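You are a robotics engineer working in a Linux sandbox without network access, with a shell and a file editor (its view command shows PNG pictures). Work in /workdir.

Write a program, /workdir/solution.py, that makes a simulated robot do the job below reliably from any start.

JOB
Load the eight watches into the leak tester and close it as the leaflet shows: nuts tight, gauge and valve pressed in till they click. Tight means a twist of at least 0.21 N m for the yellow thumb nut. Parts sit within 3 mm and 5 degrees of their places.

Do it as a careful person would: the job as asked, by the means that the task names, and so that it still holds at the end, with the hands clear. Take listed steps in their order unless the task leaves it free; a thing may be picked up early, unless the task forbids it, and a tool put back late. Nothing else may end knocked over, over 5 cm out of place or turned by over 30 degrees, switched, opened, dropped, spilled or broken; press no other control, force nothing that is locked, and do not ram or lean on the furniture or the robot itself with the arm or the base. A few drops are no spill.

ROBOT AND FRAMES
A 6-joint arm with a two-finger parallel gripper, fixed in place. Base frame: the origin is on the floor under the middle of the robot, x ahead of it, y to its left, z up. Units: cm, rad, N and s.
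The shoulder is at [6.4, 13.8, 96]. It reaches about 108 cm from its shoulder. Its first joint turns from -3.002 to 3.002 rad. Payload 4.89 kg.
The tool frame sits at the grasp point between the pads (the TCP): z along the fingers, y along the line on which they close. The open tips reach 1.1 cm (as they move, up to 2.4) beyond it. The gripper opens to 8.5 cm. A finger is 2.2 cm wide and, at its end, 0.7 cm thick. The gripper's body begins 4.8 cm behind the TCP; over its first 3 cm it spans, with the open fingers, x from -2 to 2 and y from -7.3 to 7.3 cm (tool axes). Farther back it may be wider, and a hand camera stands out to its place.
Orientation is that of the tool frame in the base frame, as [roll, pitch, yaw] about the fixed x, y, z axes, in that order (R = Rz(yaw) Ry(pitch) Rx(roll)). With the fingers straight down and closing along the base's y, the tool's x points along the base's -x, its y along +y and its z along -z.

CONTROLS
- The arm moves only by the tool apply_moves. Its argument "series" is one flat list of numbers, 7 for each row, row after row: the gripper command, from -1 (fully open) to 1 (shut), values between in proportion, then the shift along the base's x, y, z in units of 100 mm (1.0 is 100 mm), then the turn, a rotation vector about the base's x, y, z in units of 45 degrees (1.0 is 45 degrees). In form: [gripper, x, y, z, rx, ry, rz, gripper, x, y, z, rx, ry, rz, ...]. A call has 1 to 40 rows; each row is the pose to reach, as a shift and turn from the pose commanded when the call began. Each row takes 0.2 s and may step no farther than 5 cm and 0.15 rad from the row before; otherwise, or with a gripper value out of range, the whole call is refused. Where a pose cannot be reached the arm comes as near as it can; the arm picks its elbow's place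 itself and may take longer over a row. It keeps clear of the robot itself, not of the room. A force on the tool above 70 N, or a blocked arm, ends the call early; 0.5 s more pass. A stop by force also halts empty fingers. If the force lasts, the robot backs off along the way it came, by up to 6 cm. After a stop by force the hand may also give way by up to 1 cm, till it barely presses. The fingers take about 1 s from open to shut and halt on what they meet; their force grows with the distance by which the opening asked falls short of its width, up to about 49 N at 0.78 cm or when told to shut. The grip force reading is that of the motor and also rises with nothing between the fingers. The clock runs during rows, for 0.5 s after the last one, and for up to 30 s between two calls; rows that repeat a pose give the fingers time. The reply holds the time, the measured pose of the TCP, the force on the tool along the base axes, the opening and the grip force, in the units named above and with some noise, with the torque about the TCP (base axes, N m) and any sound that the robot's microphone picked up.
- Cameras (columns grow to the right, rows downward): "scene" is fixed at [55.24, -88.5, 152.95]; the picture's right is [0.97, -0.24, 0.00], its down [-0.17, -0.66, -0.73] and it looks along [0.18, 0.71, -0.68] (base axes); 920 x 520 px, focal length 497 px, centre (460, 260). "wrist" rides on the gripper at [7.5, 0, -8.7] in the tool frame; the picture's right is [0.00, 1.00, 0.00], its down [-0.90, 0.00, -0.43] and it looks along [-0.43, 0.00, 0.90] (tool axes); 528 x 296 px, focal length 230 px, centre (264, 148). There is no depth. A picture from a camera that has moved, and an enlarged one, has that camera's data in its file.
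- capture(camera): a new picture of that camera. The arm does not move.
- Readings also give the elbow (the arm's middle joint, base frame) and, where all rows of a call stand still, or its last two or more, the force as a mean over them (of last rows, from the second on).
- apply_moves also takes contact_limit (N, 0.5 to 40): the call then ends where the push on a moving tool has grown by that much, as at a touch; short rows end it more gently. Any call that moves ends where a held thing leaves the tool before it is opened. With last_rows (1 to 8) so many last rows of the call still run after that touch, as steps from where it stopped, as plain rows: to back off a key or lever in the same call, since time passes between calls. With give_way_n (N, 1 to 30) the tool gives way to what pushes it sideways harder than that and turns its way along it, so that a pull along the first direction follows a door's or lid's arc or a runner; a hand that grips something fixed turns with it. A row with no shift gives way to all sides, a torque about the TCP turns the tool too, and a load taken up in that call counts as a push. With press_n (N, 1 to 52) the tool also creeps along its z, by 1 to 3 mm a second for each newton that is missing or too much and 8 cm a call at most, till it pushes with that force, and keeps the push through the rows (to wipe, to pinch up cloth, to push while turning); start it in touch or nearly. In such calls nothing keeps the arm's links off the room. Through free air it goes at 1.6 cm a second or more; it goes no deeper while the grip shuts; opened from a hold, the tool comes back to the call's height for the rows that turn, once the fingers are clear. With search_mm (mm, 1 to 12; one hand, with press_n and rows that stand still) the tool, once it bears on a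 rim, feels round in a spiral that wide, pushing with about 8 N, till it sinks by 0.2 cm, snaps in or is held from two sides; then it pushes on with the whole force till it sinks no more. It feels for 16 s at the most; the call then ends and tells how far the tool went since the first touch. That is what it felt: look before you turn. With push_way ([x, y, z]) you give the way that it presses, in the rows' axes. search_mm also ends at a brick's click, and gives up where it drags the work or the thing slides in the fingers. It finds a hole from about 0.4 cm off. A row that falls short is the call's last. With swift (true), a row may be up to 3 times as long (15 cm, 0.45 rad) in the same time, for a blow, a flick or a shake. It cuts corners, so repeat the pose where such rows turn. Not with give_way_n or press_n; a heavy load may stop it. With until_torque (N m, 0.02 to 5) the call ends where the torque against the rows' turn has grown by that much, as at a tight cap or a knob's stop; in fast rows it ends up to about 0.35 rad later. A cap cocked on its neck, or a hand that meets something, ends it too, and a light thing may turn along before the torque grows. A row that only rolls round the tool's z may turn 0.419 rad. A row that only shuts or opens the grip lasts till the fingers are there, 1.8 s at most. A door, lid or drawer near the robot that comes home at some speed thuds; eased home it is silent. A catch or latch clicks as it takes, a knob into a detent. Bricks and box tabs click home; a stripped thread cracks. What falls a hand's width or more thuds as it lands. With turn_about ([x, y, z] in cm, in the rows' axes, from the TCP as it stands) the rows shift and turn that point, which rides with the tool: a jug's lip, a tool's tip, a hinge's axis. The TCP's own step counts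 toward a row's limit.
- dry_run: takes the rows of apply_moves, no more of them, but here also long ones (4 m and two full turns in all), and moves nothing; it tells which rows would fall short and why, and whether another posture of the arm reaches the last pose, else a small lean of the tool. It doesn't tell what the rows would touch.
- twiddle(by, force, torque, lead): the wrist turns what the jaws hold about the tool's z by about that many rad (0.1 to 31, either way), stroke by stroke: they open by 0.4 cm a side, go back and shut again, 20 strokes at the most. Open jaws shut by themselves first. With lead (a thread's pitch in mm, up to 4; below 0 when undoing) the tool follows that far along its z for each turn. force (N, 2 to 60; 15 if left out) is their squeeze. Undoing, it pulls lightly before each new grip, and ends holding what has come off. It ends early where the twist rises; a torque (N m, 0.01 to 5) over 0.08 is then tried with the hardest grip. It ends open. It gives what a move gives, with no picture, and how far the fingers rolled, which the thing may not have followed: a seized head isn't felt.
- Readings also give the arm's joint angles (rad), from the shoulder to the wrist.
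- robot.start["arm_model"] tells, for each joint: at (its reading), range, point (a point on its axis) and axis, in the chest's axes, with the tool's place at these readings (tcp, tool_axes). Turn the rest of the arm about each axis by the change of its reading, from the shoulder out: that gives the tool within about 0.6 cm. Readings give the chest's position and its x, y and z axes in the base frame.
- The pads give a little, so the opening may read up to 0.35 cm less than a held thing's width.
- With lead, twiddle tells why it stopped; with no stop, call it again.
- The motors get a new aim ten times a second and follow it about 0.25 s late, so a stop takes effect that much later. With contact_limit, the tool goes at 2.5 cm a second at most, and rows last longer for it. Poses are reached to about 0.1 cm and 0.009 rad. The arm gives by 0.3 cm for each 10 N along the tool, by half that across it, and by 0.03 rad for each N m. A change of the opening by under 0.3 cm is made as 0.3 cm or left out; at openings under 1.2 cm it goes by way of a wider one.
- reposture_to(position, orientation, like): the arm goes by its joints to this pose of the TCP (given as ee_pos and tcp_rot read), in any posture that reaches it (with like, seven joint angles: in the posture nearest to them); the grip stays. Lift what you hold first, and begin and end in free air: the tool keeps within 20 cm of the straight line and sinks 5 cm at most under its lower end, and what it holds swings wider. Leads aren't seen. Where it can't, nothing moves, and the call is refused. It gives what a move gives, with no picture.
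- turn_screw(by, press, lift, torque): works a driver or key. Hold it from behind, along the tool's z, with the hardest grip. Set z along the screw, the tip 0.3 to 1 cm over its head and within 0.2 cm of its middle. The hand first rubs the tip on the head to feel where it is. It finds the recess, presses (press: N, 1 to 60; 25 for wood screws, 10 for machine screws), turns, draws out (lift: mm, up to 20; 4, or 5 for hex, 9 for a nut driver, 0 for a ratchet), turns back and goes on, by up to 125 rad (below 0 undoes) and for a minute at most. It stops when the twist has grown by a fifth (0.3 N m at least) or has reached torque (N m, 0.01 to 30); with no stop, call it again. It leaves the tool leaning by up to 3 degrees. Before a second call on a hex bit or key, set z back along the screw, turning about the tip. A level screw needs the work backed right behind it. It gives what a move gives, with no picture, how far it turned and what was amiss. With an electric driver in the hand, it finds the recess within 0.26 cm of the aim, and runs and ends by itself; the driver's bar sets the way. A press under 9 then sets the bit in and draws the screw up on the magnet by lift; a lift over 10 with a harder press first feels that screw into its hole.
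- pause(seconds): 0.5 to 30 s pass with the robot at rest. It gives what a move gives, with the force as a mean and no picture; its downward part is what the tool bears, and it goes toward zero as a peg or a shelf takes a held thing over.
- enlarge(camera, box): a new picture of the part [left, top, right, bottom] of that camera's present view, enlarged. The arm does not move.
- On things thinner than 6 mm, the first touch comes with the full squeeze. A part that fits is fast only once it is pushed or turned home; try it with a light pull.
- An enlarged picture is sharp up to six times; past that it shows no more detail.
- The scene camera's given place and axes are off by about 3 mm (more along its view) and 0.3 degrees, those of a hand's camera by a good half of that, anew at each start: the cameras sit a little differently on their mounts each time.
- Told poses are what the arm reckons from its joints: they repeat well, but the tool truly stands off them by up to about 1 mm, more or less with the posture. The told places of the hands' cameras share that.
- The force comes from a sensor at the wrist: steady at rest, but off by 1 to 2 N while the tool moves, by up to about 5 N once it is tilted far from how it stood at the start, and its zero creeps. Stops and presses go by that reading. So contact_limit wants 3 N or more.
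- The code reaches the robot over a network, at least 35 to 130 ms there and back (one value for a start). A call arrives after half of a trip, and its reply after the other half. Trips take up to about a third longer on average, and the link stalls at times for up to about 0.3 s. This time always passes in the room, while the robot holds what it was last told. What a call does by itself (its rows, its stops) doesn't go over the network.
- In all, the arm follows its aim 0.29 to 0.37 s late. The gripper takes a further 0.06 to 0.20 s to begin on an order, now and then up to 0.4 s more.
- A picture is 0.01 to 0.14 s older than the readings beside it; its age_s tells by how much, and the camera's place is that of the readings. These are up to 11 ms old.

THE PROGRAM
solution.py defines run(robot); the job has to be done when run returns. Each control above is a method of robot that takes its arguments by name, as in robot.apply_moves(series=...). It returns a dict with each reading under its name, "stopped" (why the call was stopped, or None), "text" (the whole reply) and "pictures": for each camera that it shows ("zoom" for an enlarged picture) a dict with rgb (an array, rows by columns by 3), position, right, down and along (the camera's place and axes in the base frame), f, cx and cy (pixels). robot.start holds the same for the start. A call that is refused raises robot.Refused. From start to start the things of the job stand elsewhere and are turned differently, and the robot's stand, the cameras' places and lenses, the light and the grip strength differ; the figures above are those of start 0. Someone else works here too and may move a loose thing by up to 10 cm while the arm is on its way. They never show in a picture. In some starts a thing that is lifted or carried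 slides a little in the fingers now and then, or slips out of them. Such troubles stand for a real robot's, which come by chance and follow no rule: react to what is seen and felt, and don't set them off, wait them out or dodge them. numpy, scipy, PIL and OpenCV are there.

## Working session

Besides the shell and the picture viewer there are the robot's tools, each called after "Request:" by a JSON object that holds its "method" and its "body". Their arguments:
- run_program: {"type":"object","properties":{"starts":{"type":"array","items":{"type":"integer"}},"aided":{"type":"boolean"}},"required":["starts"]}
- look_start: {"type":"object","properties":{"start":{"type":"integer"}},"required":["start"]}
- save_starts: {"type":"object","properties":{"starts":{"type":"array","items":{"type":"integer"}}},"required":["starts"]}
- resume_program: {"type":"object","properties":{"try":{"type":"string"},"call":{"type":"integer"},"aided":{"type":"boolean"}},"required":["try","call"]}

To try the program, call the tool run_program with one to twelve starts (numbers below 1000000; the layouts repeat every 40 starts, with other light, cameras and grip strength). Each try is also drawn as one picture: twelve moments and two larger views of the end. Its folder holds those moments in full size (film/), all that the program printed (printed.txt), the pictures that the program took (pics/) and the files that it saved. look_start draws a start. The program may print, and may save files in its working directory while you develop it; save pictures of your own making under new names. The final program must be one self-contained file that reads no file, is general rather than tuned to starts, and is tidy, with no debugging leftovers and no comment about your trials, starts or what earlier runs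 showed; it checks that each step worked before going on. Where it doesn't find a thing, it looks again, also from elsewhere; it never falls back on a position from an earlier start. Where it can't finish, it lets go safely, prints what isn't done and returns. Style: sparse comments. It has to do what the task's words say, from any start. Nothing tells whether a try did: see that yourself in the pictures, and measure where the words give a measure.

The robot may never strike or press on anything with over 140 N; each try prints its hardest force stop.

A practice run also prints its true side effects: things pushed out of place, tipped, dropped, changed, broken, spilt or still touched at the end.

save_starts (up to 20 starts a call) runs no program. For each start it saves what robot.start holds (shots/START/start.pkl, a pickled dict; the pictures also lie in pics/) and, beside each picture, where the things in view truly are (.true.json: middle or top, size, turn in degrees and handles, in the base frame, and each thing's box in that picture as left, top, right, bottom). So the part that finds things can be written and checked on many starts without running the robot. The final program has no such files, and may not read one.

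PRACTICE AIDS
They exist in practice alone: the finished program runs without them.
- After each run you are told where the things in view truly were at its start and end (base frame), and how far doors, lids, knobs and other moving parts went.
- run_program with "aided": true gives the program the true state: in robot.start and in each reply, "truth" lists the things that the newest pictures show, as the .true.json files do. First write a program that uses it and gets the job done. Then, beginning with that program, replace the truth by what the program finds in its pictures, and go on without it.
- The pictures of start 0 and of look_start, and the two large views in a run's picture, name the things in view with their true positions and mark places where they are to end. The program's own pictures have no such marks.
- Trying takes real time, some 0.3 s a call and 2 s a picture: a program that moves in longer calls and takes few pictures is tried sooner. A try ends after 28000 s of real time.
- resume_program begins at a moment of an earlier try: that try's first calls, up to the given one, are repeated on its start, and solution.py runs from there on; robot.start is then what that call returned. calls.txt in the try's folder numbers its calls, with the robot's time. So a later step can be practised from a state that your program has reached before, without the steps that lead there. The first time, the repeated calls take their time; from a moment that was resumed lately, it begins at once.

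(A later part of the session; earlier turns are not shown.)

```bash
cd /workdir && wc -l src/*.py && cat build.py && cat src/0_head.py src/1_shapes.py
```

```text
   91 src/0_head.py
  309 src/1_shapes.py
  343 src/2_vision.py
  122 src/3_arm.py
  171 src/4_bench.py
  179 src/5_plan.py
  188 src/6_hand.py
  334 src/7_job.py
   79 src/9_debug.py
 1816 total
import sys,glob,re,os
final='final' in sys.argv
extra=[a for a in sys.argv[1:] if a.endswith('.py')]
parts=[open(f).read().strip('\n') for f in sorted(glob.glob('/workdir/src/[0-8]*.py'))]
if not final: parts.append(open('/workdir/src/9_debug.py').read().strip('\n'))
res=[a for a in sys.argv[1:] if a.endswith('.pkl')]
if not final: parts.append('RESUME = %r' % (os.path.abspath(res[0]) if res else None))
if 'fast' in sys.argv: parts.append('FAST = True')
parts+=[open(f).read() for f in extra]
text='\n\n\n'.join(parts)+'\n'
if final: text=''.join(l for l in text.splitlines(True) if '#DBG' not in l)
open('/workdir/tmp/lib.py' if 'lib' in sys.argv else '/workdir/solution.py','w').write(text)
compile(text,'solution.py','exec')
"""Loads eight watches into the leak tester and closes it. Units: cm, rad, N."""
from itertools import islice, product

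import cv2
import numpy as np
from scipy.spatial import cKDTree
from scipy.spatial.transform import Rotation

PI = np.pi
UP = np.array([0.0, 0.0, 1.0])
HALF_TURN = np.diag([-1.0, -1.0, 1.0, 1.0])
BENCH = 74.0


class Trouble(Exception):
    """A step that cannot be finished."""


class Setback(Trouble):
    """A mishap after which a step may be tried again."""


class Slipped(Trouble):
    """The held part has left the fingers."""


def unit(v):
    v = np.asarray(v, float)
    return v / (np.linalg.norm(v, axis=-1, keepdims=True) + 1e-12)


def wrap(angle, period=2 * PI):
    return (angle + period / 2) % period - period / 2


def heading(angle):
    return np.stack([np.cos(angle), np.sin(angle), 0 * angle], -1)


def bearing(v):
    return np.arctan2(v[1], v[0])


def turned(rotvec):
    return Rotation.from_rotvec(rotvec).as_matrix()


def rotvec(R):
    return Rotation.from_matrix(R).as_rotvec()


def frame(p=(0, 0, 0), R=None, yaw=0.0):
    T = np.eye(4)
    T[:3, :3] = turned(UP * yaw) if R is None else R
    T[:3, 3] = p
    return T


def inverse(T):
    return frame(-T[:3, :3].T @ T[:3, 3], T[:3, :3].T)


def carry(T, points):
    return np.asarray(points, float) @ T[:3, :3].T + T[:3, 3]


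def shifted(T, step):
    return frame(T[:3, 3] + step, T[:3, :3])


def about(pivot, turn):
    """The motion that turns things about a point."""
    R = turned(turn)
    return frame(pivot - R @ pivot, R)


def yaw_of(T):
    return bearing(T[:3, 0])


def tilt_of(T):
    return np.arccos(np.clip(T[2, 2], -1, 1))


def apart(A, B):
    return np.linalg.norm(A[:2, 3] - B[:2, 3])


def pointing(yaw, lean=0.0):
    """Fingers down and leaning toward yaw, with the camera behind them."""
    return turned(UP * yaw) @ turned([0, -lean, 0]) @ np.diag([-1.0, 1.0, -1.0])
class Shape:
    """A part's edges, round sides, solid cores and colours, with z up from its foot."""

    def __init__(self, radius, height, period=None):
        self.radius, self.height, self.period = radius, height, period
        self.edges = np.zeros((0, 4, 3))
        self.rods, self.cores, self.paint, self.pieces = [], [], [], []
        self.cloud, self.hull, self.skin = np.zeros((0, 3)), np.zeros((0, 3)), None

    def add(self, P, T, face, other):
        rows = np.stack(np.broadcast_arrays(P, unit(T), unit(face), unit(other)), 1)
        self.edges = np.concatenate([self.edges, rows])

    def outline(self, P, T, kind):
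        """Adds a counter-clockwise, level curve; kind tells which faces meet in it."""
        out = np.cross(T, UP)
        faces = {"top": (UP, out), "hole": (UP, -out), "mark": (UP, UP), "bottom": (-UP, out),
                 "foot": (out, out), "inner": (-out, -out), "under": (-UP, -out), "clear": (UP, -UP)}[kind]
        self.add(P, T, *faces)

    def circle(self, r, z, kind, at=(0, 0), n=32):
        a = (np.arange(n) + 0.5) * 2 * PI / n
        self.outline(heading(a) * r + [at[0], at[1], z], heading(a + PI / 2), kind)

    def line(self, a, b, kind, n, yaw=0.0):
        a, b = carry(frame(yaw=yaw), [a, b])
        self.outline(a + np.outer((np.arange(n) + 0.5) / n, b - a), np.tile(b - a, (n, 1)), kind)

    def box(self, hx, hy, z, kind, n, x=0.0, corner=0.0, rounded=False, yaw=0.0):
        for k, (sx, sy) in enumerate(((1, 1), (-1, 1), (-1, -1), (1, -1))):
            mid = np.array([x + sx * (hx - corner), sy * (hy - corner), z])
            out = heading(k * PI / 2)
            span = 2 * ((hy, hx)[k % 2] - corner) * heading((k + 1) * PI / 2)
            self.line(mid + corner * out - span, mid + corner * out, kind, n, yaw)
            if rounded:
                a = (k + np.array([0.2, 0.5, 0.8])) * PI / 2
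                self.outline(mid + corner * heading(a), heading(a + PI / 2), kind)

    def rod(self, r, z0, z1, at=(0, 0), n=6, solid=True):
        self.cores.append((at[0], at[1], r, z0, z1))
        if solid:
            self.solid(heading(np.linspace(0, 2 * PI, int(11 * r) + 5))[:, :2] * r + at[:2], z0, z1)
        if n:
            self.rods.append((np.array([at[0], at[1], 0.0]), r, z0 + (z1 - z0) * np.linspace(0.1, 0.9, n)))

    def solid(self, rim, z0, z1, hollow=False):
        """A convex prism for the hand to keep clear of."""
        layers = [np.column_stack([rim, np.full(len(rim), z)]) for z in np.linspace(z0, z1, int((z1 - z0) / 0.7) + 2)]
        middle = layers[-1].mean(0)
        self.pieces.append(np.vstack([layers[0], layers[-1]]))
        self.hull = np.vstack([self.hull, self.pieces[-1][::3]])
        if not hollow:
            shares = np.arange(0.0, 1.0, 0.8 / np.linalg.norm(layers[-1] - middle, axis=1).max())
            layers += [middle + k * (layers[-1] - middle)[::max(1, int(0.9 / (k + 0.05)))] for k in shares]
        self.cloud = np.vstack([self.cloud] + layers)

    def slab(self, hx, hy, z0, z1, at=(0, 0)):
        corners = np.array([(hx, hy), (-hx, hy), (-hx, -hy), (hx, -hy), (hx, hy)]) + at
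        sides = [np.linspace(a, b, int(np.linalg.norm(b - a) / 0.6) + 2)[1:] for a, b in zip(corners, corners[1:])]
        self.solid(np.vstack(sides), z0, z1)

    def colour(self, name, r, z, n=12, start=0.0):
        self.paint.append((name, heading(start + np.arange(n) * 2 * PI / n) * r + UP * z))

    def facing(self, eye):
        """Points and tangents of the edges that face an eye in the part's frame."""
        P, T, face, other = self.edges.transpose(1, 0, 2)
        sight = unit(eye - P)
        seen = np.maximum((sight * face).sum(1), (sight * other).sum(1)) > 0.12
        points, tangents = [P[seen]], [T[seen]]
        for centre, r, heights in self.rods:
            away = np.linalg.norm((eye - centre)[:2])
            if away > max(1.5 * r, 0.2 * abs(eye[2] - heights[0])):
                for side in (1, -1):
                    rim = centre + r * heading(bearing(eye - centre) + side * np.arccos(r / away))
                    points.append(rim + np.outer(heights, UP))
                    tangents.append(np.tile(UP, (len(heights), 1)))
        return np.concatenate(points), np.concatenate(tangents)

    def silhouette(self, eye, n=48):
        """Points and tangents around a rounded, convex body."""
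        sight = unit(eye - UP * self.height / 2)
        across = unit(np.cross(sight, [0.61, 0.78, 0.1]))
        rays = self.skin - eye
        flat = rays @ np.column_stack([across, np.cross(sight, across)]) / (rays @ sight)[:, None] * 1e3
        order = cv2.convexHull(flat.astype(np.float32), returnPoints=False)[:, 0]
        order = np.append(order, order[0])
        length = np.append(0, np.cumsum(np.linalg.norm(np.diff(flat[order], axis=0), axis=1)))
        P = np.column_stack([np.interp(np.arange(3 * n) * length[-1] / (3 * n), length, c) for c in self.skin[order].T])
        return P[1::3], unit(P[2::3] - P[::3])

    def hides(self, points, eye, grow):
        """Which points (in the part's frame) lie behind its cores."""
        if not self.cores:
            return np.zeros(len(points), bool)
        x, y, r, z0, z1 = np.array(self.cores).T
        d = eye - points
        ox, oy, oz = points[:, :1] - x, points[:, 1:2] - y, points[:, 2:]
        a = d[:, :1] ** 2 + d[:, 1:2] ** 2 + 1e-9
        b = ox * d[:, :1] + oy * d[:, 1:2]
        root = np.sqrt(np.maximum(b * b - a * (ox * ox + oy * oy - (r + grow) ** 2), 0))
        ta, tb = (z0 - grow - oz) / (d[:, 2:] + 1e-9), (z1 + grow - oz) / (d[:, 2:] + 1e-9)
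        enter = np.maximum(np.maximum((-b - root) / a, np.minimum(ta, tb)), 0)
        leave = np.minimum(np.minimum((root - b) / a, np.maximum(ta, tb)), 1)
        return (leave > enter + 1e-6).any(1)


STUDS = heading(np.arange(3) * 2 * PI / 3) * 9.2
PORT = np.array([-9.8, -8.5, 3.0])
PLATE_TOP, BOSS_TOP, POST_TOP, STUD_TOP = 1.6, 2.8, 8.3, 11.3
POCKET, DISC_PLATE = 3.9, 0.4


def base_shape():
    s = Shape(16.0, STUD_TOP, 2 * PI)
    s.box(11.66, 10.9, 1.56, "top", 20, corner=0.5)
    s.slab(11.7, 11.0, 0, PLATE_TOP)
    for y in (-12.0, 12.0):
        s.slab(1.2, 1.1, 0, 0.6, (0, y))
    s.circle(6.51, BOSS_TOP, "top", n=64)
    s.circle(6.69, PLATE_TOP, "foot", n=64)
    s.rod(6.5, PLATE_TOP, BOSS_TOP, n=0)
    for stud in STUDS:
        s.rod(0.395, PLATE_TOP, 10.0, stud, n=10)
        s.rod(0.38, 10.0, STUD_TOP - 0.1, stud, n=0)
        s.circle(0.31, STUD_TOP, "mark", stud, n=8)
    s.circle(1.1, PORT[2], "top", PORT, n=20)
    s.circle(0.49, PORT[2], "hole", PORT, n=12)
    s.circle(1.1, PLATE_TOP, "foot", PORT, n=20)
    s.rod(1.1, PLATE_TOP, PORT[2], PORT, n=2)
    s.box(0.3, 0.3, POST_TOP, "mark", 2)
    s.box(0.49, 0.49, BOSS_TOP, "foot", 2)
    s.rod(0.49, BOSS_TOP, 8.0, n=0)
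    return s


def tube_shape(outer, inner, height, colour, n):
    s = Shape(outer, height)
    s.circle(outer, height, "top", n=n)
    s.circle(inner, height, "hole", n=n)
    if colour:
        s.circle(outer, 0, "foot", n=n)
        s.colour(colour, (outer + inner) / 2, height, n=n // 2)
    return s


def ring_shape():
    s = tube_shape(7.75, 6.81, 0.5, "red", 72)
    s.circle(6.81, 0, "inner", n=72)
    for a in np.arange(48) * PI / 24:
        s.rod(0.45, 0, 0.5, heading(a) * 7.28, n=0)
    return s


def barrel_shape():
    s = tube_shape(7.45, 6.84, 7.0, None, 90)
    s.circle(7.45, 0, "foot", n=40)
    s.rod(7.45, 0, 7.0, n=8, solid=False)
    s.solid(heading(np.arange(80) * PI / 40)[:, :2] * 7.3, 0, 7.0, hollow=True)
    s.cores, s.pieces = [], []
    return s


def spacer_shape():
    s = tube_shape(1.2, 0.77, 1.2, "orange", 32)
    s.rod(1.2, 0, 1.2, n=4)
    return s


def disc_shape():
    s = Shape(6.4, 1.6, PI / 2)
    s.circle(6.4, 0.38, "top", n=64)
    s.circle(1.2, 1.58, "top", n=20)
    s.box(0.55, 0.55, 1.58, "hole", 4)
    s.rod(6.4, 0, 0.38, n=0)
    s.rod(1.2, 0.38, 1.58, n=2)
    for k in range(4):
        s.box(1.45, 1.75, 0.38, "mark", 6, x=POCKET, corner=0.5, yaw=k * PI / 2)
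    s.colour("white", 5.0, 0.38, n=4, start=PI / 4)
    return s


def watch_shape():
    s = Shape(2.3, 1.1, PI)
    s.box(1.39, 1.69, 1.06, "mark", 10, corner=0.53, rounded=True)
    s.box(1.575, 1.875, 1.01, "top", 10, corner=0.66, rounded=True)
    for at in ((0.8, 1.1), (-0.8, 1.1), (0.8, -1.1), (-0.8, -1.1), (0.8, 0), (-0.8, 0), (0, 1.1), (0, -1.1)):
        s.rod(0.78, 0, 1.0, at, n=0, solid=False)
    s.slab(1.6, 1.9, 0, 1.1)
    s.colour("grey", 0.9, 1.06)
    return s


def lid_shape():
    s = Shape(10.7, 3.5, 2 * PI / 3)
    a = (np.arange(72) + 0.5) * PI / 36
    a = a[abs(wrap(a, 2 * PI / 3)) > 0.2]
    s.outline(heading(a) * 7.45 + UP * 1.27, heading(a + PI / 2), "top")
    s.circle(1.5, 3.48, "top", n=24)
    s.circle(0.49, 3.48, "hole", n=12)
    s.rod(7.45, 0.5, 1.27, n=0)
    s.rod(6.7, 0, 0.5, n=0)
    s.rod(1.5, 1.27, 3.48, n=4)
    for stud in STUDS:
        corners = [(7.6, -1.29, 1.26), (10.59, -1.29, 1.26), (10.59, 1.29, 1.26), (7.6, 1.29, 1.26)]
        for k in range(3):
            s.line(corners[k], corners[k + 1], "top", 7, yaw=bearing(stud))
        s.circle(0.49, 1.26, "hole", stud, n=14)
        s.rod(1.29, 0.5, 1.26, stud, n=0)
    s.colour("blue", 5.0, 1.27)
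    s.colour("blue", 8.1, 1.27, n=3)
    return s


def nut_shape():
    s = Shape(1.52, 1.88, 2 * PI / 7)
    a = np.arange(70) * 2 * PI / 70
    P = heading(a) * (1.356 + 0.16 * np.cos(7 * a))[:, None]
    T = np.roll(P, -1, 0) - np.roll(P, 1, 0)
    s.outline(P + UP * 1.87, T, "top")
    s.outline(P[::2] + UP * 0.55, T[::2], "foot")
    s.circle(0.43, 1.87, "hole", n=20)
    s.rod(1.25, 0.55, 1.87, n=0, solid=False)
    s.solid(heading(np.arange(20) * PI / 10)[:, :2] * 1.5, 0, 1.88)
    s.colour("gold", 0.85, 1.87)
    return s


def valve_shape():
    s = Shape(1.0, 3.8)
    s.rod(0.45, 0.1, 1.0, n=6)
    s.rod(0.8, 1.0, 2.6, n=10)
    s.rod(1.0, 2.6, 3.6, n=8)
    s.circle(0.42, 0.05, "bottom", n=14)
    s.circle(0.8, 1.0, "bottom", n=24)
    s.circle(1.0, 2.6, "bottom", n=28)
    s.circle(1.0, 3.6, "top", n=28)
    s.circle(0.8, 3.8, "mark", n=20)
    s.colour("red", 1.02, 3.1)
    s.colour("red", 0.4, 3.82, n=4)
    return s


def gauge_shape():
    s = Shape(2.2, 3.65)
    s.rod(0.45, 0.1, 1.0, n=6)
    s.rod(0.8, 1.0, 2.0, n=0)
    s.rod(2.19, 2.0, 3.55, n=6)
    s.circle(0.42, 0.05, "bottom", n=12)
    s.circle(2.19, 2.02, "bottom", n=40)
    s.circle(2.19, 3.55, "top", n=40)
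    s.circle(1.95, 3.63, "mark", n=48)
    s.circle(0.19, 3.64, "mark", n=8)
    s.colour("grey", 1.1, 3.63)
    return s


def block_shape():
    s = Shape(5.4, 1.8, 2 * PI)
    s.box(1.97, 4.97, 1.78, "top", 14)
    for y in (-3.2, 2.7):
        s.circle(0.54, 1.78, "hole", (0, y), n=14)
    for y in (-3.0, -1.0, 1.0, 3.0):
        s.rod(1.95, 0, 1.78, (0, y), n=0, solid=False)
    s.slab(2.0, 5.0, 0, 1.8)
    return s


def stand_shape():
    s = Shape(7.7, 1.3)
    s.rod(7.7, 0, 1.25, n=0)
    return s


SHAPES = {"base": base_shape(), "ring": ring_shape(), "disc": disc_shape(), "watch": watch_shape(),
          "spacer": spacer_shape(), "barrel": barrel_shape(), "lid": lid_shape(), "nut": nut_shape(),
          "valve": valve_shape(), "gauge": gauge_shape(), "block": block_shape(), "stand": stand_shape()}


def displacement(kind, A, B):
    """The farthest that a point of a part moves between two poses; a round part may spin freely."""
    shape = SHAPES[kind]
    if shape.period is None:
        ends = [np.zeros(3), UP * shape.height]
        return max(np.linalg.norm(carry(A, ends) - carry(B, ends), axis=1).max(), shape.radius * np.linalg.norm((A - B)[:3, 2]))
    return np.linalg.norm(carry(A, shape.hull) - carry(B, shape.hull), axis=1).max()


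def tip_reach(width):
    """How far the fingertips stand beyond the TCP."""
    return np.sqrt(32.5 - (width / 2 - 0.6) ** 2) - 3.27


def hand_boxes(width):
    """The hand as boxes (low corner, high corner) in the tool frame."""
    w, tip = width / 2, tip_reach(width)
    wide = 6.3 + 0.12 * width
    finger = [((-1.1, w, tip - 3.8), (1.1, w + 0.72, tip)),
              ((-0.8, w + 0.7, tip - 3.8), (0.8, w + 1.4, tip - 0.55)),
              ((-1.45, max(w - 0.5, 0), tip - 6.3), (1.45, w + 3.0, tip - 3.8)),
              ((-1.9, 0.5, -9.8), (1.9, wide, tip - 6.3))]
    other = [((lo[0], -hi[1], lo[2]), (hi[0], -lo[1], hi[2])) for lo, hi in finger]
    body = [((-2.0, -2.0, -9.8), (2.0, 2.0, -4.8)), ((-3.8, -3.8, -20.0), (3.8, 3.8, -9.8)),
            ((5.7, -1.4, -12.0), (9.4, 1.4, -8.2)), ((-5.8, -5.8, -30.0), (5.8, 5.8, -19.0))]
    return np.array(finger + other + body)


def box_corners(box):
    return np.array([(x, y, z) for x in box[:, 0] for y in box[:, 1] for z in box[:, 2]])
```

```bash
cd /workdir && cat src/2_vision.py src/3_arm.py
```

```text
class View:
    """A picture with its camera; mount is the hand camera's offset from its given place."""

    def __init__(self, picture, mount=None, gain=1.0, tool=None, width=8.5):
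        self.rgb = (picture["rgb"] * gain).astype(np.float32)
        self.size = np.array(self.rgb.shape[1::-1])
        self.f, self.centre = picture["f"], np.array([picture["cx"], picture["cy"]])
        axes = np.column_stack([picture[k] for k in ("right", "down", "along")])
        self.given = frame(picture["position"], Rotation.from_matrix(axes).as_matrix())
        self.tool, self.hand = tool, hand_boxes(width)
        self.cache = {}
        self.remount(np.eye(4) if mount is None else mount)

    def remount(self, mount):
        self.pose = self.given @ mount
        self.eye = self.pose[:3, 3]

    def project(self, points):
        q = (points - self.eye) @ self.pose[:3, :3]
        return q[..., :2] / np.maximum(q[..., 2:], 0.5) * self.f + self.centre

    def scale(self, point):
        return self.f / max((point - self.eye) @ self.pose[:3, 2], 1.0)

    def inside(self, uv, border=3):
        return ((uv > border) & (uv < self.size - border)).all(-1)

    def sample(self, image, uv):
        at = (uv.reshape(-1, uv.shape[-2], 2) - 0.5).astype(np.float32)
        return cv2.remap(image, at, None, cv2.INTER_LINEAR).reshape(uv.shape[:-1] + image.shape[2:])

    def behind_hand(self, points):
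        if self.tool is None:
            return np.zeros(len(points), bool)
        local = carry(inverse(self.tool), points)[:, None]
        d = carry(inverse(self.tool), self.eye) - local + 1e-9
        boxes = self.hand[:-2]
        ta, tb = (boxes[:, 0] - 0.05 - local) / d, (boxes[:, 1] + 0.05 - local) / d
        enter, leave = np.minimum(ta, tb).max(2), np.maximum(ta, tb).min(2)
        return (np.minimum(leave, 1) > np.maximum(enter, 0)).any(1)

    def sees(self, points, others=()):
        seen = self.inside(self.project(points)) & ~self.behind_hand(points)
        for kind, T in others:
            back = inverse(T)
            seen &= ~SHAPES[kind].hides(carry(back, points), carry(back, self.eye), 0.06)
        return seen

    def edges(self, kind, T, others=()):
        """The visible edge points of a part, their pixels and their normals in the picture."""
        shape, eye = SHAPES[kind], carry(inverse(T), self.eye)
        P, tangent = shape.facing(eye)
        free = ~shape.hides(P, eye, -0.04)
        P, tangent = P[free], tangent[free]
        if shape.skin is not None:
            P, tangent = (np.vstack(pair) for pair in zip((P, tangent), shape.silhouette(eye)))
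        P, tangent = carry(T, P), tangent @ T[:3, :3].T
        seen = self.sees(P, others)
        P, tangent = P[seen], tangent[seen]
        uv = self.project(P)
        along = unit(self.project(P + 0.01 * tangent) - uv)
        return P, uv, np.stack([-along[:, 1], along[:, 0]], 1)

    def grain(self, blur):
        """Edge direction (as a doubled angle) times a saturating edge strength."""
        blur = 2 ** (round(2 * np.log2(max(blur, 1.0))) / 2)
        if blur not in self.cache:
            smooth = cv2.GaussianBlur(self.rgb, (0, 0), blur)
            gx, gy = (cv2.Sobel(smooth, -1, *d) * blur / 8 for d in ((1, 0), (0, 1)))
            xx, xy, yy = (gx * gx).sum(2), (gx * gy).sum(2), (gy * gy).sum(2)
            floor = 2 * np.sqrt(np.median(xx + yy)) + 3
            self.cache[blur] = np.dstack([xx - yy, 2 * xy]) / (xx + yy + floor ** 2)[..., None]
        return self.cache[blur]

    def strength(self, uv, normal, blur):
        doubled = np.stack([normal[:, 0] ** 2 - normal[:, 1] ** 2, 2 * normal.prod(1)], 1)
        return (self.sample(self.grain(blur), uv) * doubled).sum(-1)

    def offsets(self, uv, normal, reach):
        """How far along each normal the nearest clear edge lies, and whether there is one."""
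        if "smooth" not in self.cache:
            self.cache["smooth"] = cv2.GaussianBlur(self.rgb, (0, 0), 0.7)
        s = np.arange(-reach - 1.5, reach + 1.6, 0.5)
        line = uv[:, None] + s[:, None] * normal[:, None]
        side = normal[:, None, ::-1] * [1, -1]
        profile = sum(self.sample(self.cache["smooth"], line + k * side) for k in (-1, 0, 1)) / 3
        g, s = np.linalg.norm(profile[:, 2:] - profile[:, :-2], axis=2), s[1:-1]
        before, mid, after = g[:, :-2], g[:, 1:-1], g[:, 2:]
        peaks = mid * ((mid >= before) & (mid > after))
        at = np.arange(len(g)), (peaks / (peaks + 12) * np.exp(-(s[1:-1] / reach) ** 2 / 2)).argmax(1)
        shift = (before[at] - after[at]) / np.minimum(before[at] - 2 * mid[at] + after[at], -1e-6) / 4
        found = s[1:-1][at[1]] + shift
        clear = self.strength(uv + found[:, None] * normal, normal, 1.0) > 0.12
        return found, clear & (peaks[at] > 2)

    def slopes(self, P, normal):
        """How far each edge moves along its normal for a shift of its point."""
        q = (P - self.eye) @ self.pose[:3, :3]
        local = np.column_stack([normal, -(normal * q[:, :2]).sum(1) / q[:, 2]]) * self.f / q[:, 2:]
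        return local @ self.pose[:3, :3].T

    def mask(self, name):
        if name not in self.cache:
            hue, sat, value = cv2.split(cv2.cvtColor(cv2.GaussianBlur(self.rgb, (0, 0), 0.8), cv2.COLOR_RGB2HSV))
            mat = (hue > 125) & (hue < 192) & (sat > 0.2)
            level = np.median(value[mat]) if mat.mean() > 0.03 else 70.0
            masks = {"mat": mat, "bare": ~mat,
                     "red": ((hue > 340) | (hue < 15)) & (sat > 0.42) & (value > 25),
                     "orange": (hue > 15) & (hue < 39) & (sat > 0.5) & (value > 40),
                     "gold": (hue > 36) & (hue < 72) & (sat > 0.3) & (value > 35),
                     "blue": (hue > 198) & (hue < 245) & (sat > 0.45) & (value > 30),
                     "white": (sat < 0.25) & (value > min(1.15 * level, 150)),
                     "grey": (sat < 0.33) | (value < 0.45 * level)}
            self.cache.update({k: m.astype(np.float32) for k, m in masks.items()})
        return self.cache[name]

    def uncovered(self, things):
        """The pixels that show neither the hand nor one of the things."""
        free = np.ones(self.rgb.shape[:2], np.float32)
        pieces = [carry(T, piece) for kind, T in things for piece in SHAPES[kind].pieces]
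        if self.tool is not None:
            pieces += [carry(self.tool, box_corners(box)) for box in self.hand[[0, 1, 2, 4, 5, 6]]]
        for piece in pieces:
            uv = self.project(piece)
            if abs(uv).max() < 2e4:
                cv2.fillConvexPoly(free, cv2.convexHull(uv.astype(np.int32)), 0)
        return cv2.erode(free, np.ones((5, 5), np.uint8))

    def plan(self, image, z, step):
        """An image redrawn as seen from above at height z, with the place of each cell."""
        corners = np.array([[0, 0], [1, 0], [0, 1], [1, 1]]) * self.size
        rays = np.column_stack([(corners - self.centre) / self.f, np.ones(4)]) @ self.pose[:3, :3].T
        ground = self.eye[:2] + rays[:, :2] / np.maximum(-rays[:, 2:], 0.15) * (self.eye[2] - z)
        low, high = np.clip(ground.min(0), -30, 125), np.clip(ground.max(0), -30, 125)
        low[1], high[1] = np.clip([ground[:, 1].min(), ground[:, 1].max()], -120, 120)
        x, y = np.meshgrid(*(np.arange(a - step, b + step, step) for a, b in zip(low, high)), indexing="ij")
        places = np.dstack([x, y, np.full_like(x, z)])
        return self.sample(image, self.project(places)), places


class Fit:
    """A part's pose with the share of its edges (support) and colours that agree."""

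    def __init__(self, kind, pose, support=0.0, colour=0.0, seen=0, rank=0.0):
        self.kind, self.pose, self.support, self.colour, self.seen = kind, pose, support, colour, seen
        self.rank, self.scale = rank, 0.0

    @property
    def middle(self):
        return carry(self.pose, UP * SHAPES[self.kind].height / 2)

    @property
    def merit(self):
        return self.support * min(1.0, self.colour / 0.8) * min(1.0, self.seen / 30)

    def __repr__(self):  #DBG
        return "%s%s s%.2f c%.2f n%d" % (self.kind, show(self.pose), self.support, self.colour, self.seen)  #DBG


FLAT = (1.0, 1.0, 0.02, 0.003, 0.003, 0.3)
LOOSE = (1.0, 1.0, 0.3, 0.1, 0.1, 0.3)


def grid(reach, count, first=(1, 0, 0), second=(0, 1, 0)):
    a, b = np.meshgrid(*[np.linspace(-reach, reach, count)] * 2)
    return np.outer(a, first) + np.outer(b, second)


def scan(view, kind, poses, shifts, step, others=(), keep=1):
    """The best of the poses, each tried at every shift."""
    results = []
    for T in poses:
        P, _, normal = view.edges(kind, T, others)
        if len(P) >= 10:
            thin = slice(None, None, len(P) // 150 + 1)
            blur = 0.55 * step * view.scale(T[:3, 3])
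            score = view.strength(view.project(P[thin] + shifts[:, None]), normal[thin], blur).mean(1)
            results.append((score.max(), shifted(T, shifts[score.argmax()])))
    return [T for _, T in sorted(results, key=lambda r: -r[0])[:keep]]


def refine(views, kind, T, spread=FLAT, axes=np.eye(3), others=(), reach=0.25, pivot=None):
    """Pulls a pose onto the edges; spread is how far it may shift and turn along the axes."""
    pivot = carry(T, UP * SHAPES[kind].height / 2) if pivot is None else pivot
    start, x, prior = T, np.zeros(6), np.diag(np.array(spread, float) ** -2)
    for share in (1.0, 0.6, 0.3, 0.15, 0.1):
        rows, gaps, widths = [], [], []
        for view in views:
            P, uv, normal = view.edges(kind, T, others)
            if len(P):
                width = np.clip(share * reach * view.scale(pivot), 1.5, 25)
                gap, found = view.offsets(uv, normal, width)
                slope = view.slopes(P, normal)[found]
                rows.append(np.hstack([slope @ axes, np.cross(P[found] - pivot - axes @ x[:3], slope) @ axes]))
                gaps.append(gap[found])
                widths.append(np.full(found.sum(), max(0.5, width / 4)))
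        if sum(map(len, gaps)) < 8:
            return Fit(kind, T)
        x = x + robust_step(np.vstack(rows), np.concatenate(gaps), np.concatenate(widths), prior, x)
        R = turned(axes @ x[3:])
        T = frame(pivot + axes @ x[:3] - R @ pivot, R) @ start
    return judge(views, kind, T, others)


def robust_step(rows, gaps, widths, prior, x):
    step = np.zeros(len(x))
    for _ in range(6):
        weight = min(1.0, 60 / len(gaps)) / (widths ** 2 + (gaps - rows @ step) ** 2)
        step = np.linalg.solve(rows.T * weight @ rows + prior, rows.T * weight @ gaps - prior @ x)
    return step


def judge(views, kind, T, others=()):
    hits, colours, shape = [], [], SHAPES[kind]
    for view in views:
        _, uv, normal = view.edges(kind, T, others)
        if len(uv):
            slack = max(0.8, 0.035 * view.scale(T[:3, 3]))
            gap, found = view.offsets(uv, normal, 2 * slack)
            hits += list(found & (abs(gap) < slack))
        for name, P in shape.paint:
            P = carry(T, P[~shape.hides(P, carry(inverse(T), view.eye), -0.04)])
            P = P[view.sees(P, others)]
            if len(P):
                colours += list(view.sample(view.mask(name), view.project(P)))
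    return Fit(kind, T, np.mean(hits) if hits else 0.0, np.mean(colours) if colours else 1.0, len(hits))


# Tilt, height of the stem's tip, and the distance from there to the bulk, of parts on their side.
LYING = {"valve": (1.446, 0.66, 3.1), "gauge": (0.835, 0.24, 2.6)}


def lying(kind, spot, yaw):
    tilt, height, middle = LYING[kind]
    R = turned(UP * yaw) @ turned([0, tilt, 0])
    return frame(spot + UP * height - R[:, 2] * [middle, middle, 0], R)


def resting(kind, place, bench):
    """The ways in which a part may lie with its middle over a place."""
    shape, spot = SHAPES[kind], np.array([place[0], place[1], bench])
    count = 1 if shape.period is None else int(np.ceil(shape.period * max(shape.radius, 3) / 0.7))
    poses = [frame(spot, yaw=k * (shape.period or 0) / count) for k in range(count)]
    if kind == "ring":
        poses.append(frame(spot + UP * 1.3))
    if kind in LYING:
        poses += [lying(kind, spot, a) for a in np.arange(24) * PI / 12]
    return poses


def match(view, kind, place, bench, reach=0.9, others=()):
    """Fits a part that lies about at a place."""
    fits = []
    for T in scan(view, kind, resting(kind, place, bench), grid(reach, 11), reach / 5, others, keep=2):
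        fits.append(settle([view], kind, T, others))
    return max(fits, key=lambda fit: fit.merit, default=Fit(kind, np.eye(4)))


def settle(views, kind, T, others=(), reach=0.3):
    """Refines the pose of a part at rest."""
    free = kind == "ring" or tilt_of(T) > 0.1
    return refine(views, kind, T, (1.0, 1.0, 0.1, 0.03, 0.03, 0.3) if free else FLAT, others=others, reach=reach)


def placed(views, kind, goal, others):
    """The pose of a part that should be at its goal."""
    turns = np.arange(8) * PI / 28 if kind == "nut" else [0.0]
    starts = scan(views[0], kind, [goal @ frame(yaw=a) for a in turns], grid(0.8, 9, UP, 0 * UP), 0.15, others, keep=2)
    fits = [refine(views, kind, T, LOOSE, others=others, reach=reach) for T in [goal] + starts for reach in (0.1, 0.35)]
    return max(fits, key=lambda fit: fit.support)


def crown_side(view, T):
    """1 if a watch has its crown on its +x side, else -1; the camera faces one of its long sides."""
    side = np.sign(carry(inverse(T), view.eye)[0])
    y, z = np.meshgrid(np.linspace(0.25, 1.15, 21), np.linspace(0.45, 0.75, 7))
    patch = view.sample(view.rgb, view.project(carry(T, np.dstack([side * (1.65 + 0 * y), side * y, z]))))
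    flanks = np.stack([patch[:, :4].mean(1), patch[:, -4:].mean(1)])
    contrast = np.linalg.norm(patch[:, 8:13].mean(1) - flanks, axis=2).min(0).mean()
    log("crown %.1f side %d" % (contrast, side))  #DBG
    return side if contrast > 13 else -side


# Colour, height, and the radii between which the colour is present and absent.
CUES = {"base": ("bare", 1.6, (0, 10.5), (16, 18)), "ring": ("red", 1.6, (6.8, 7.8), (0, 5.5)),
        "lid": ("blue", 1.3, (0, 7.2), (7.8, 9.5)), "disc": ("bare", 0.4, (0, 6.2), (6.8, 7.8)),
        "block": ("bare", 1.8, (0, 2.4), (5.6, 6.4)), "nut": ("gold", 1.5, (0.5, 1.3), (2.2, 2.8)),
        "spacer": ("orange", 0.9, (0.6, 1.2), (1.9, 2.4)), "valve": ("red", 1.2, (0, 0.8), (1.7, 2.6)),
        "watch": ("grey", 0.8, (0, 1.6), (2.7, 3.3)), "gauge": ("bare", 2.4, (0, 1.8), (3.4, 4.0)),
        "barrel": (None, 7.0, (6.9, 7.4), (7.7, 8.2))}


def seeds(view, kind, bench, unknown):
    """Likely places of a kind of part among the unknown pixels, with their scores."""
    colour, height, present, absent = CUES[kind]
    step = 0.5 if kind in ("base", "lid") else 0.25
    image = view.mask(colour) if colour else np.log(view.rgb[..., 0] + 15)
    layers, places = view.plan(np.dstack([image * unknown, unknown]), bench + height, step)
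    n = int(max(present[1], absent[1]) / step) + 1
    r = np.hypot(*np.mgrid[-n:n + 1, -n:n + 1]) * step

    def mean(low, high):
        kernel = ((r >= low) & (r <= high)).astype(np.float32)
        total, share = cv2.split(cv2.filter2D(layers, -1, kernel / kernel.sum(), borderType=cv2.BORDER_CONSTANT))
        return total / np.maximum(share, 0.05), share

    score, share = mean(*present)
    if colour:
        score = (score - mean(*absent)[0]) * (share > 0.7)
    else:
        score = 8 * (score - np.maximum(mean(*absent)[0], mean(6.1, 6.6)[0])) * (share > 0.6)
    found = []
    while len(found) < (10 if kind == "watch" else 5) and score.max() > 0.4:
        place = places[np.unravel_index(score.argmax(), score.shape)]
        found.append((place, min(score.max(), 1.0)))
        score[np.linalg.norm(places - place, axis=2) < max(present[1], 2.5)] = 0
    return found


def calibrate(views, base):
    """The hand camera's mount and the base's pose that fit all views of the base together."""
    mount, x = np.eye(4), np.zeros(10)
    prior = np.diag(np.array([0.3, 0.3, 0.3, 0.005, 0.005, 0.005, 1.0, 1.0, 0.1, 0.05]) ** -2)
    start = base
    for reach in (0.6, 0.45, 0.3, 0.2, 0.1, 0.07, 0.07):
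        rows, gaps, widths = [], [], []
        for view in views:
            view.remount(mount)
            P, uv, normal = view.edges("base", base)
            width = max(1.5, reach * view.scale(base[:3, 3]))
            gap, found = view.offsets(uv, normal, width)
            P, slope, axes = P[found], view.slopes(P, normal)[found], view.pose[:3, :3]
            rows.append(np.hstack([-slope @ axes, -np.cross(P - view.eye, slope) @ axes,
                                   slope, np.cross(P - base[:3, 3], slope)[:, 2:]]))
            gaps.append(gap[found])
            widths.append(np.full(found.sum(), max(0.4, width / 4)))
        x = x + robust_step(np.vstack(rows), np.concatenate(gaps), np.concatenate(widths), prior / 8, x)
        mount = frame(x[:3], turned(x[3:6]))
        base = frame(start[:3, 3] + x[6:9], yaw=yaw_of(start) + x[9])
    for view in views:
        view.remount(mount)
    log("calibration", np.round(x, 4), [judge([v], "base", base) for v in views])  #DBG
    return mount, base
class Arm:
    """Straight moves of the tool, with the commanded pose kept track of."""

    def __init__(self, robot):
        self.robot, self.state = robot, robot.start
        model = robot.start["arm_model"]
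        point, side = np.array(model["point"]), np.array(model["axis"][1])

        def length(a, b):
            return np.linalg.norm(np.cross(point[b] - point[a], side))

        self.hip = point[0] + robot.start["chest position"]
        self.offset = (point[5] - point[0]) @ side
        self.span, self.wrist = length(1, 3) + length(3, 4), length(4, 6) * np.sqrt(0.5)
        self.tool = np.linalg.norm(np.array(model["tcp"]) - point[6]) + self.wrist
        self.roll_limit = model["range"][6][1] - 0.06
        self.aim, self.grip = self.pose, -1.0

    @property
    def pose(self):
        return frame(self.state["ee_pos"], Rotation.from_euler("xyz", self.state["tcp_rot"]).as_matrix())

    @property
    def width(self):
        return self.state["grip_width"]

    def solve(self, p, z):
        """Spare reach, and the tool's x axis at zero roll, for a TCP and finger direction."""
        centre = p - self.tool * z - self.hip
        swing = bearing(centre) - np.arcsin(min(1.0, self.offset / np.linalg.norm(centre[:2])))
        link = unit(np.cross(z, heading(swing + PI / 2)))
        joint = centre - self.wrist * link
        reach = np.hypot(joint @ heading(swing), joint[2])
        return min(self.span - reach, reach - 18.0), -link

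    def roll(self, T):
        zero = self.solve(T[:3, 3], T[:3, 2])[1]
        return np.arctan2(np.cross(zero, T[:3, 0]) @ T[:3, 2], zero @ T[:3, 0])

    def spare(self, T):
        return self.solve(T[:3, 3], T[:3, 2])[0]

    def reaches(self, T, margin=0.5):
        return self.spare(T) > margin and abs(self.roll(T)) < self.roll_limit

    def within(self, T, margin=0.8):
        """A pose drawn toward the robot until it is within reach."""
        for _ in range(12):
            lack = margin - self.spare(T)
            if lack > 0.01:
                T = shifted(T, -lack * heading(bearing(T[:3, 3] - self.hip)))
        return T

    def between(self, A, B, t):
        p = A[:3, 3] + t * (B[:3, 3] - A[:3, 3])
        turn, roll = rotvec(B[:3, :3] @ A[:3, :3].T), self.roll(B) - self.roll(A)
        if np.linalg.norm(turn) < 0.5 and abs(roll) < 2.0:
            return frame(p, turned(t * turn) @ A[:3, :3])
        z = unit(A[:3, 2] + t * (B[:3, 2] - A[:3, 2]))
        x = turned(z * (self.roll(A) + t * roll)) @ self.solve(p, z)[1]
        return frame(p, np.column_stack([x, np.cross(z, x), z]))

    def steps(self, A, B, pace):
        turn = max(np.linalg.norm(rotvec(B[:3, :3] @ A[:3, :3].T)), abs(self.roll(B) - self.roll(A)))
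        n = int(np.ceil(max(np.linalg.norm(B[:3, 3] - A[:3, 3]) / pace, turn / 0.12, 1)))
        while True:
            poses = [self.between(A, B, (k + 1) / n) for k in range(n)]
            if all(np.linalg.norm(rotvec(b[:3, :3] @ a[:3, :3].T)) < 0.135 for a, b in zip([A] + poses, poses)):
                return poses
            n += 1 + n // 6

    def send(self, poses, **options):
        start, rows = self.aim, []
        for T in poses:
            turn = rotvec(T[:3, :3] @ start[:3, :3].T)
            rows += [self.grip, *(T[:3, 3] - start[:3, 3]) / 10, *turn / (PI / 4)]
        self.state = self.robot.apply_moves(series=[float(v) for v in rows], **options)
        self.aim = poses[-1]
        log("  move", len(poses), options, np.round(self.aim[:3, 3], 2), self.state["ee_pos"], self.state["force"], self.width, self.state["stopped"] and self.state["stopped"][:70], extra(self.state))  #DBG
        return self.state["stopped"]

    def move(self, *goals, pace=4.0, rest=1, **options):
        """Goes through the goals; returns why the arm stopped early, or None."""
        poses = []
        for goal in goals:
            poses += self.steps(poses[-1] if poses else self.aim, goal, pace)
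        poses = [self.within(T, 0.1) for T in poses]
        poses += poses[-1:] * rest
        while poses:
            n, start = 1, self.aim
            while n < min(len(poses), 40) and np.linalg.norm(rotvec(poses[n][:3, :3] @ start[:3, :3].T)) < 2.0:
                n += 1
            stopped = self.send(poses[:n], **options)
            if stopped:
                self.aim = self.nearest([start] + poses[:n])
                return stopped
            poses = poses[n:]
        return None

    def nearest(self, poses):
        """The point of a path that the tool got to."""
        here, best = self.pose, []
        for A, B in zip(poses, poses[1:]):
            way = B[:3, 3] - A[:3, 3]
            t = np.clip((here[:3, 3] - A[:3, 3]) @ way / (way @ way + 1e-9), 0, 1)
            best.append(self.between(A, B, t))
        T = min(best, key=lambda T: np.linalg.norm(T - here))
        return T if np.linalg.norm(T - here) < 0.3 else here

    def resync(self):
        """In free air the tool stands where it is commanded."""
        here = self.pose
        off = np.linalg.norm(here[:3, 3] - self.aim[:3, 3])
        turn = np.linalg.norm(rotvec(here[:3, :3] @ self.aim[:3, :3].T))
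        self.aim = self.between(self.aim, here, 1.0 if off > 0.14 or turn > 0.014 else 0.3)

    def set_grip(self, width):
        self.grip = float(np.clip(1 - (width - 0.05) / 4.23, -1, 1))

    def open(self, width):
        self.set_grip(width)
        self.send([self.aim] * 3)
```

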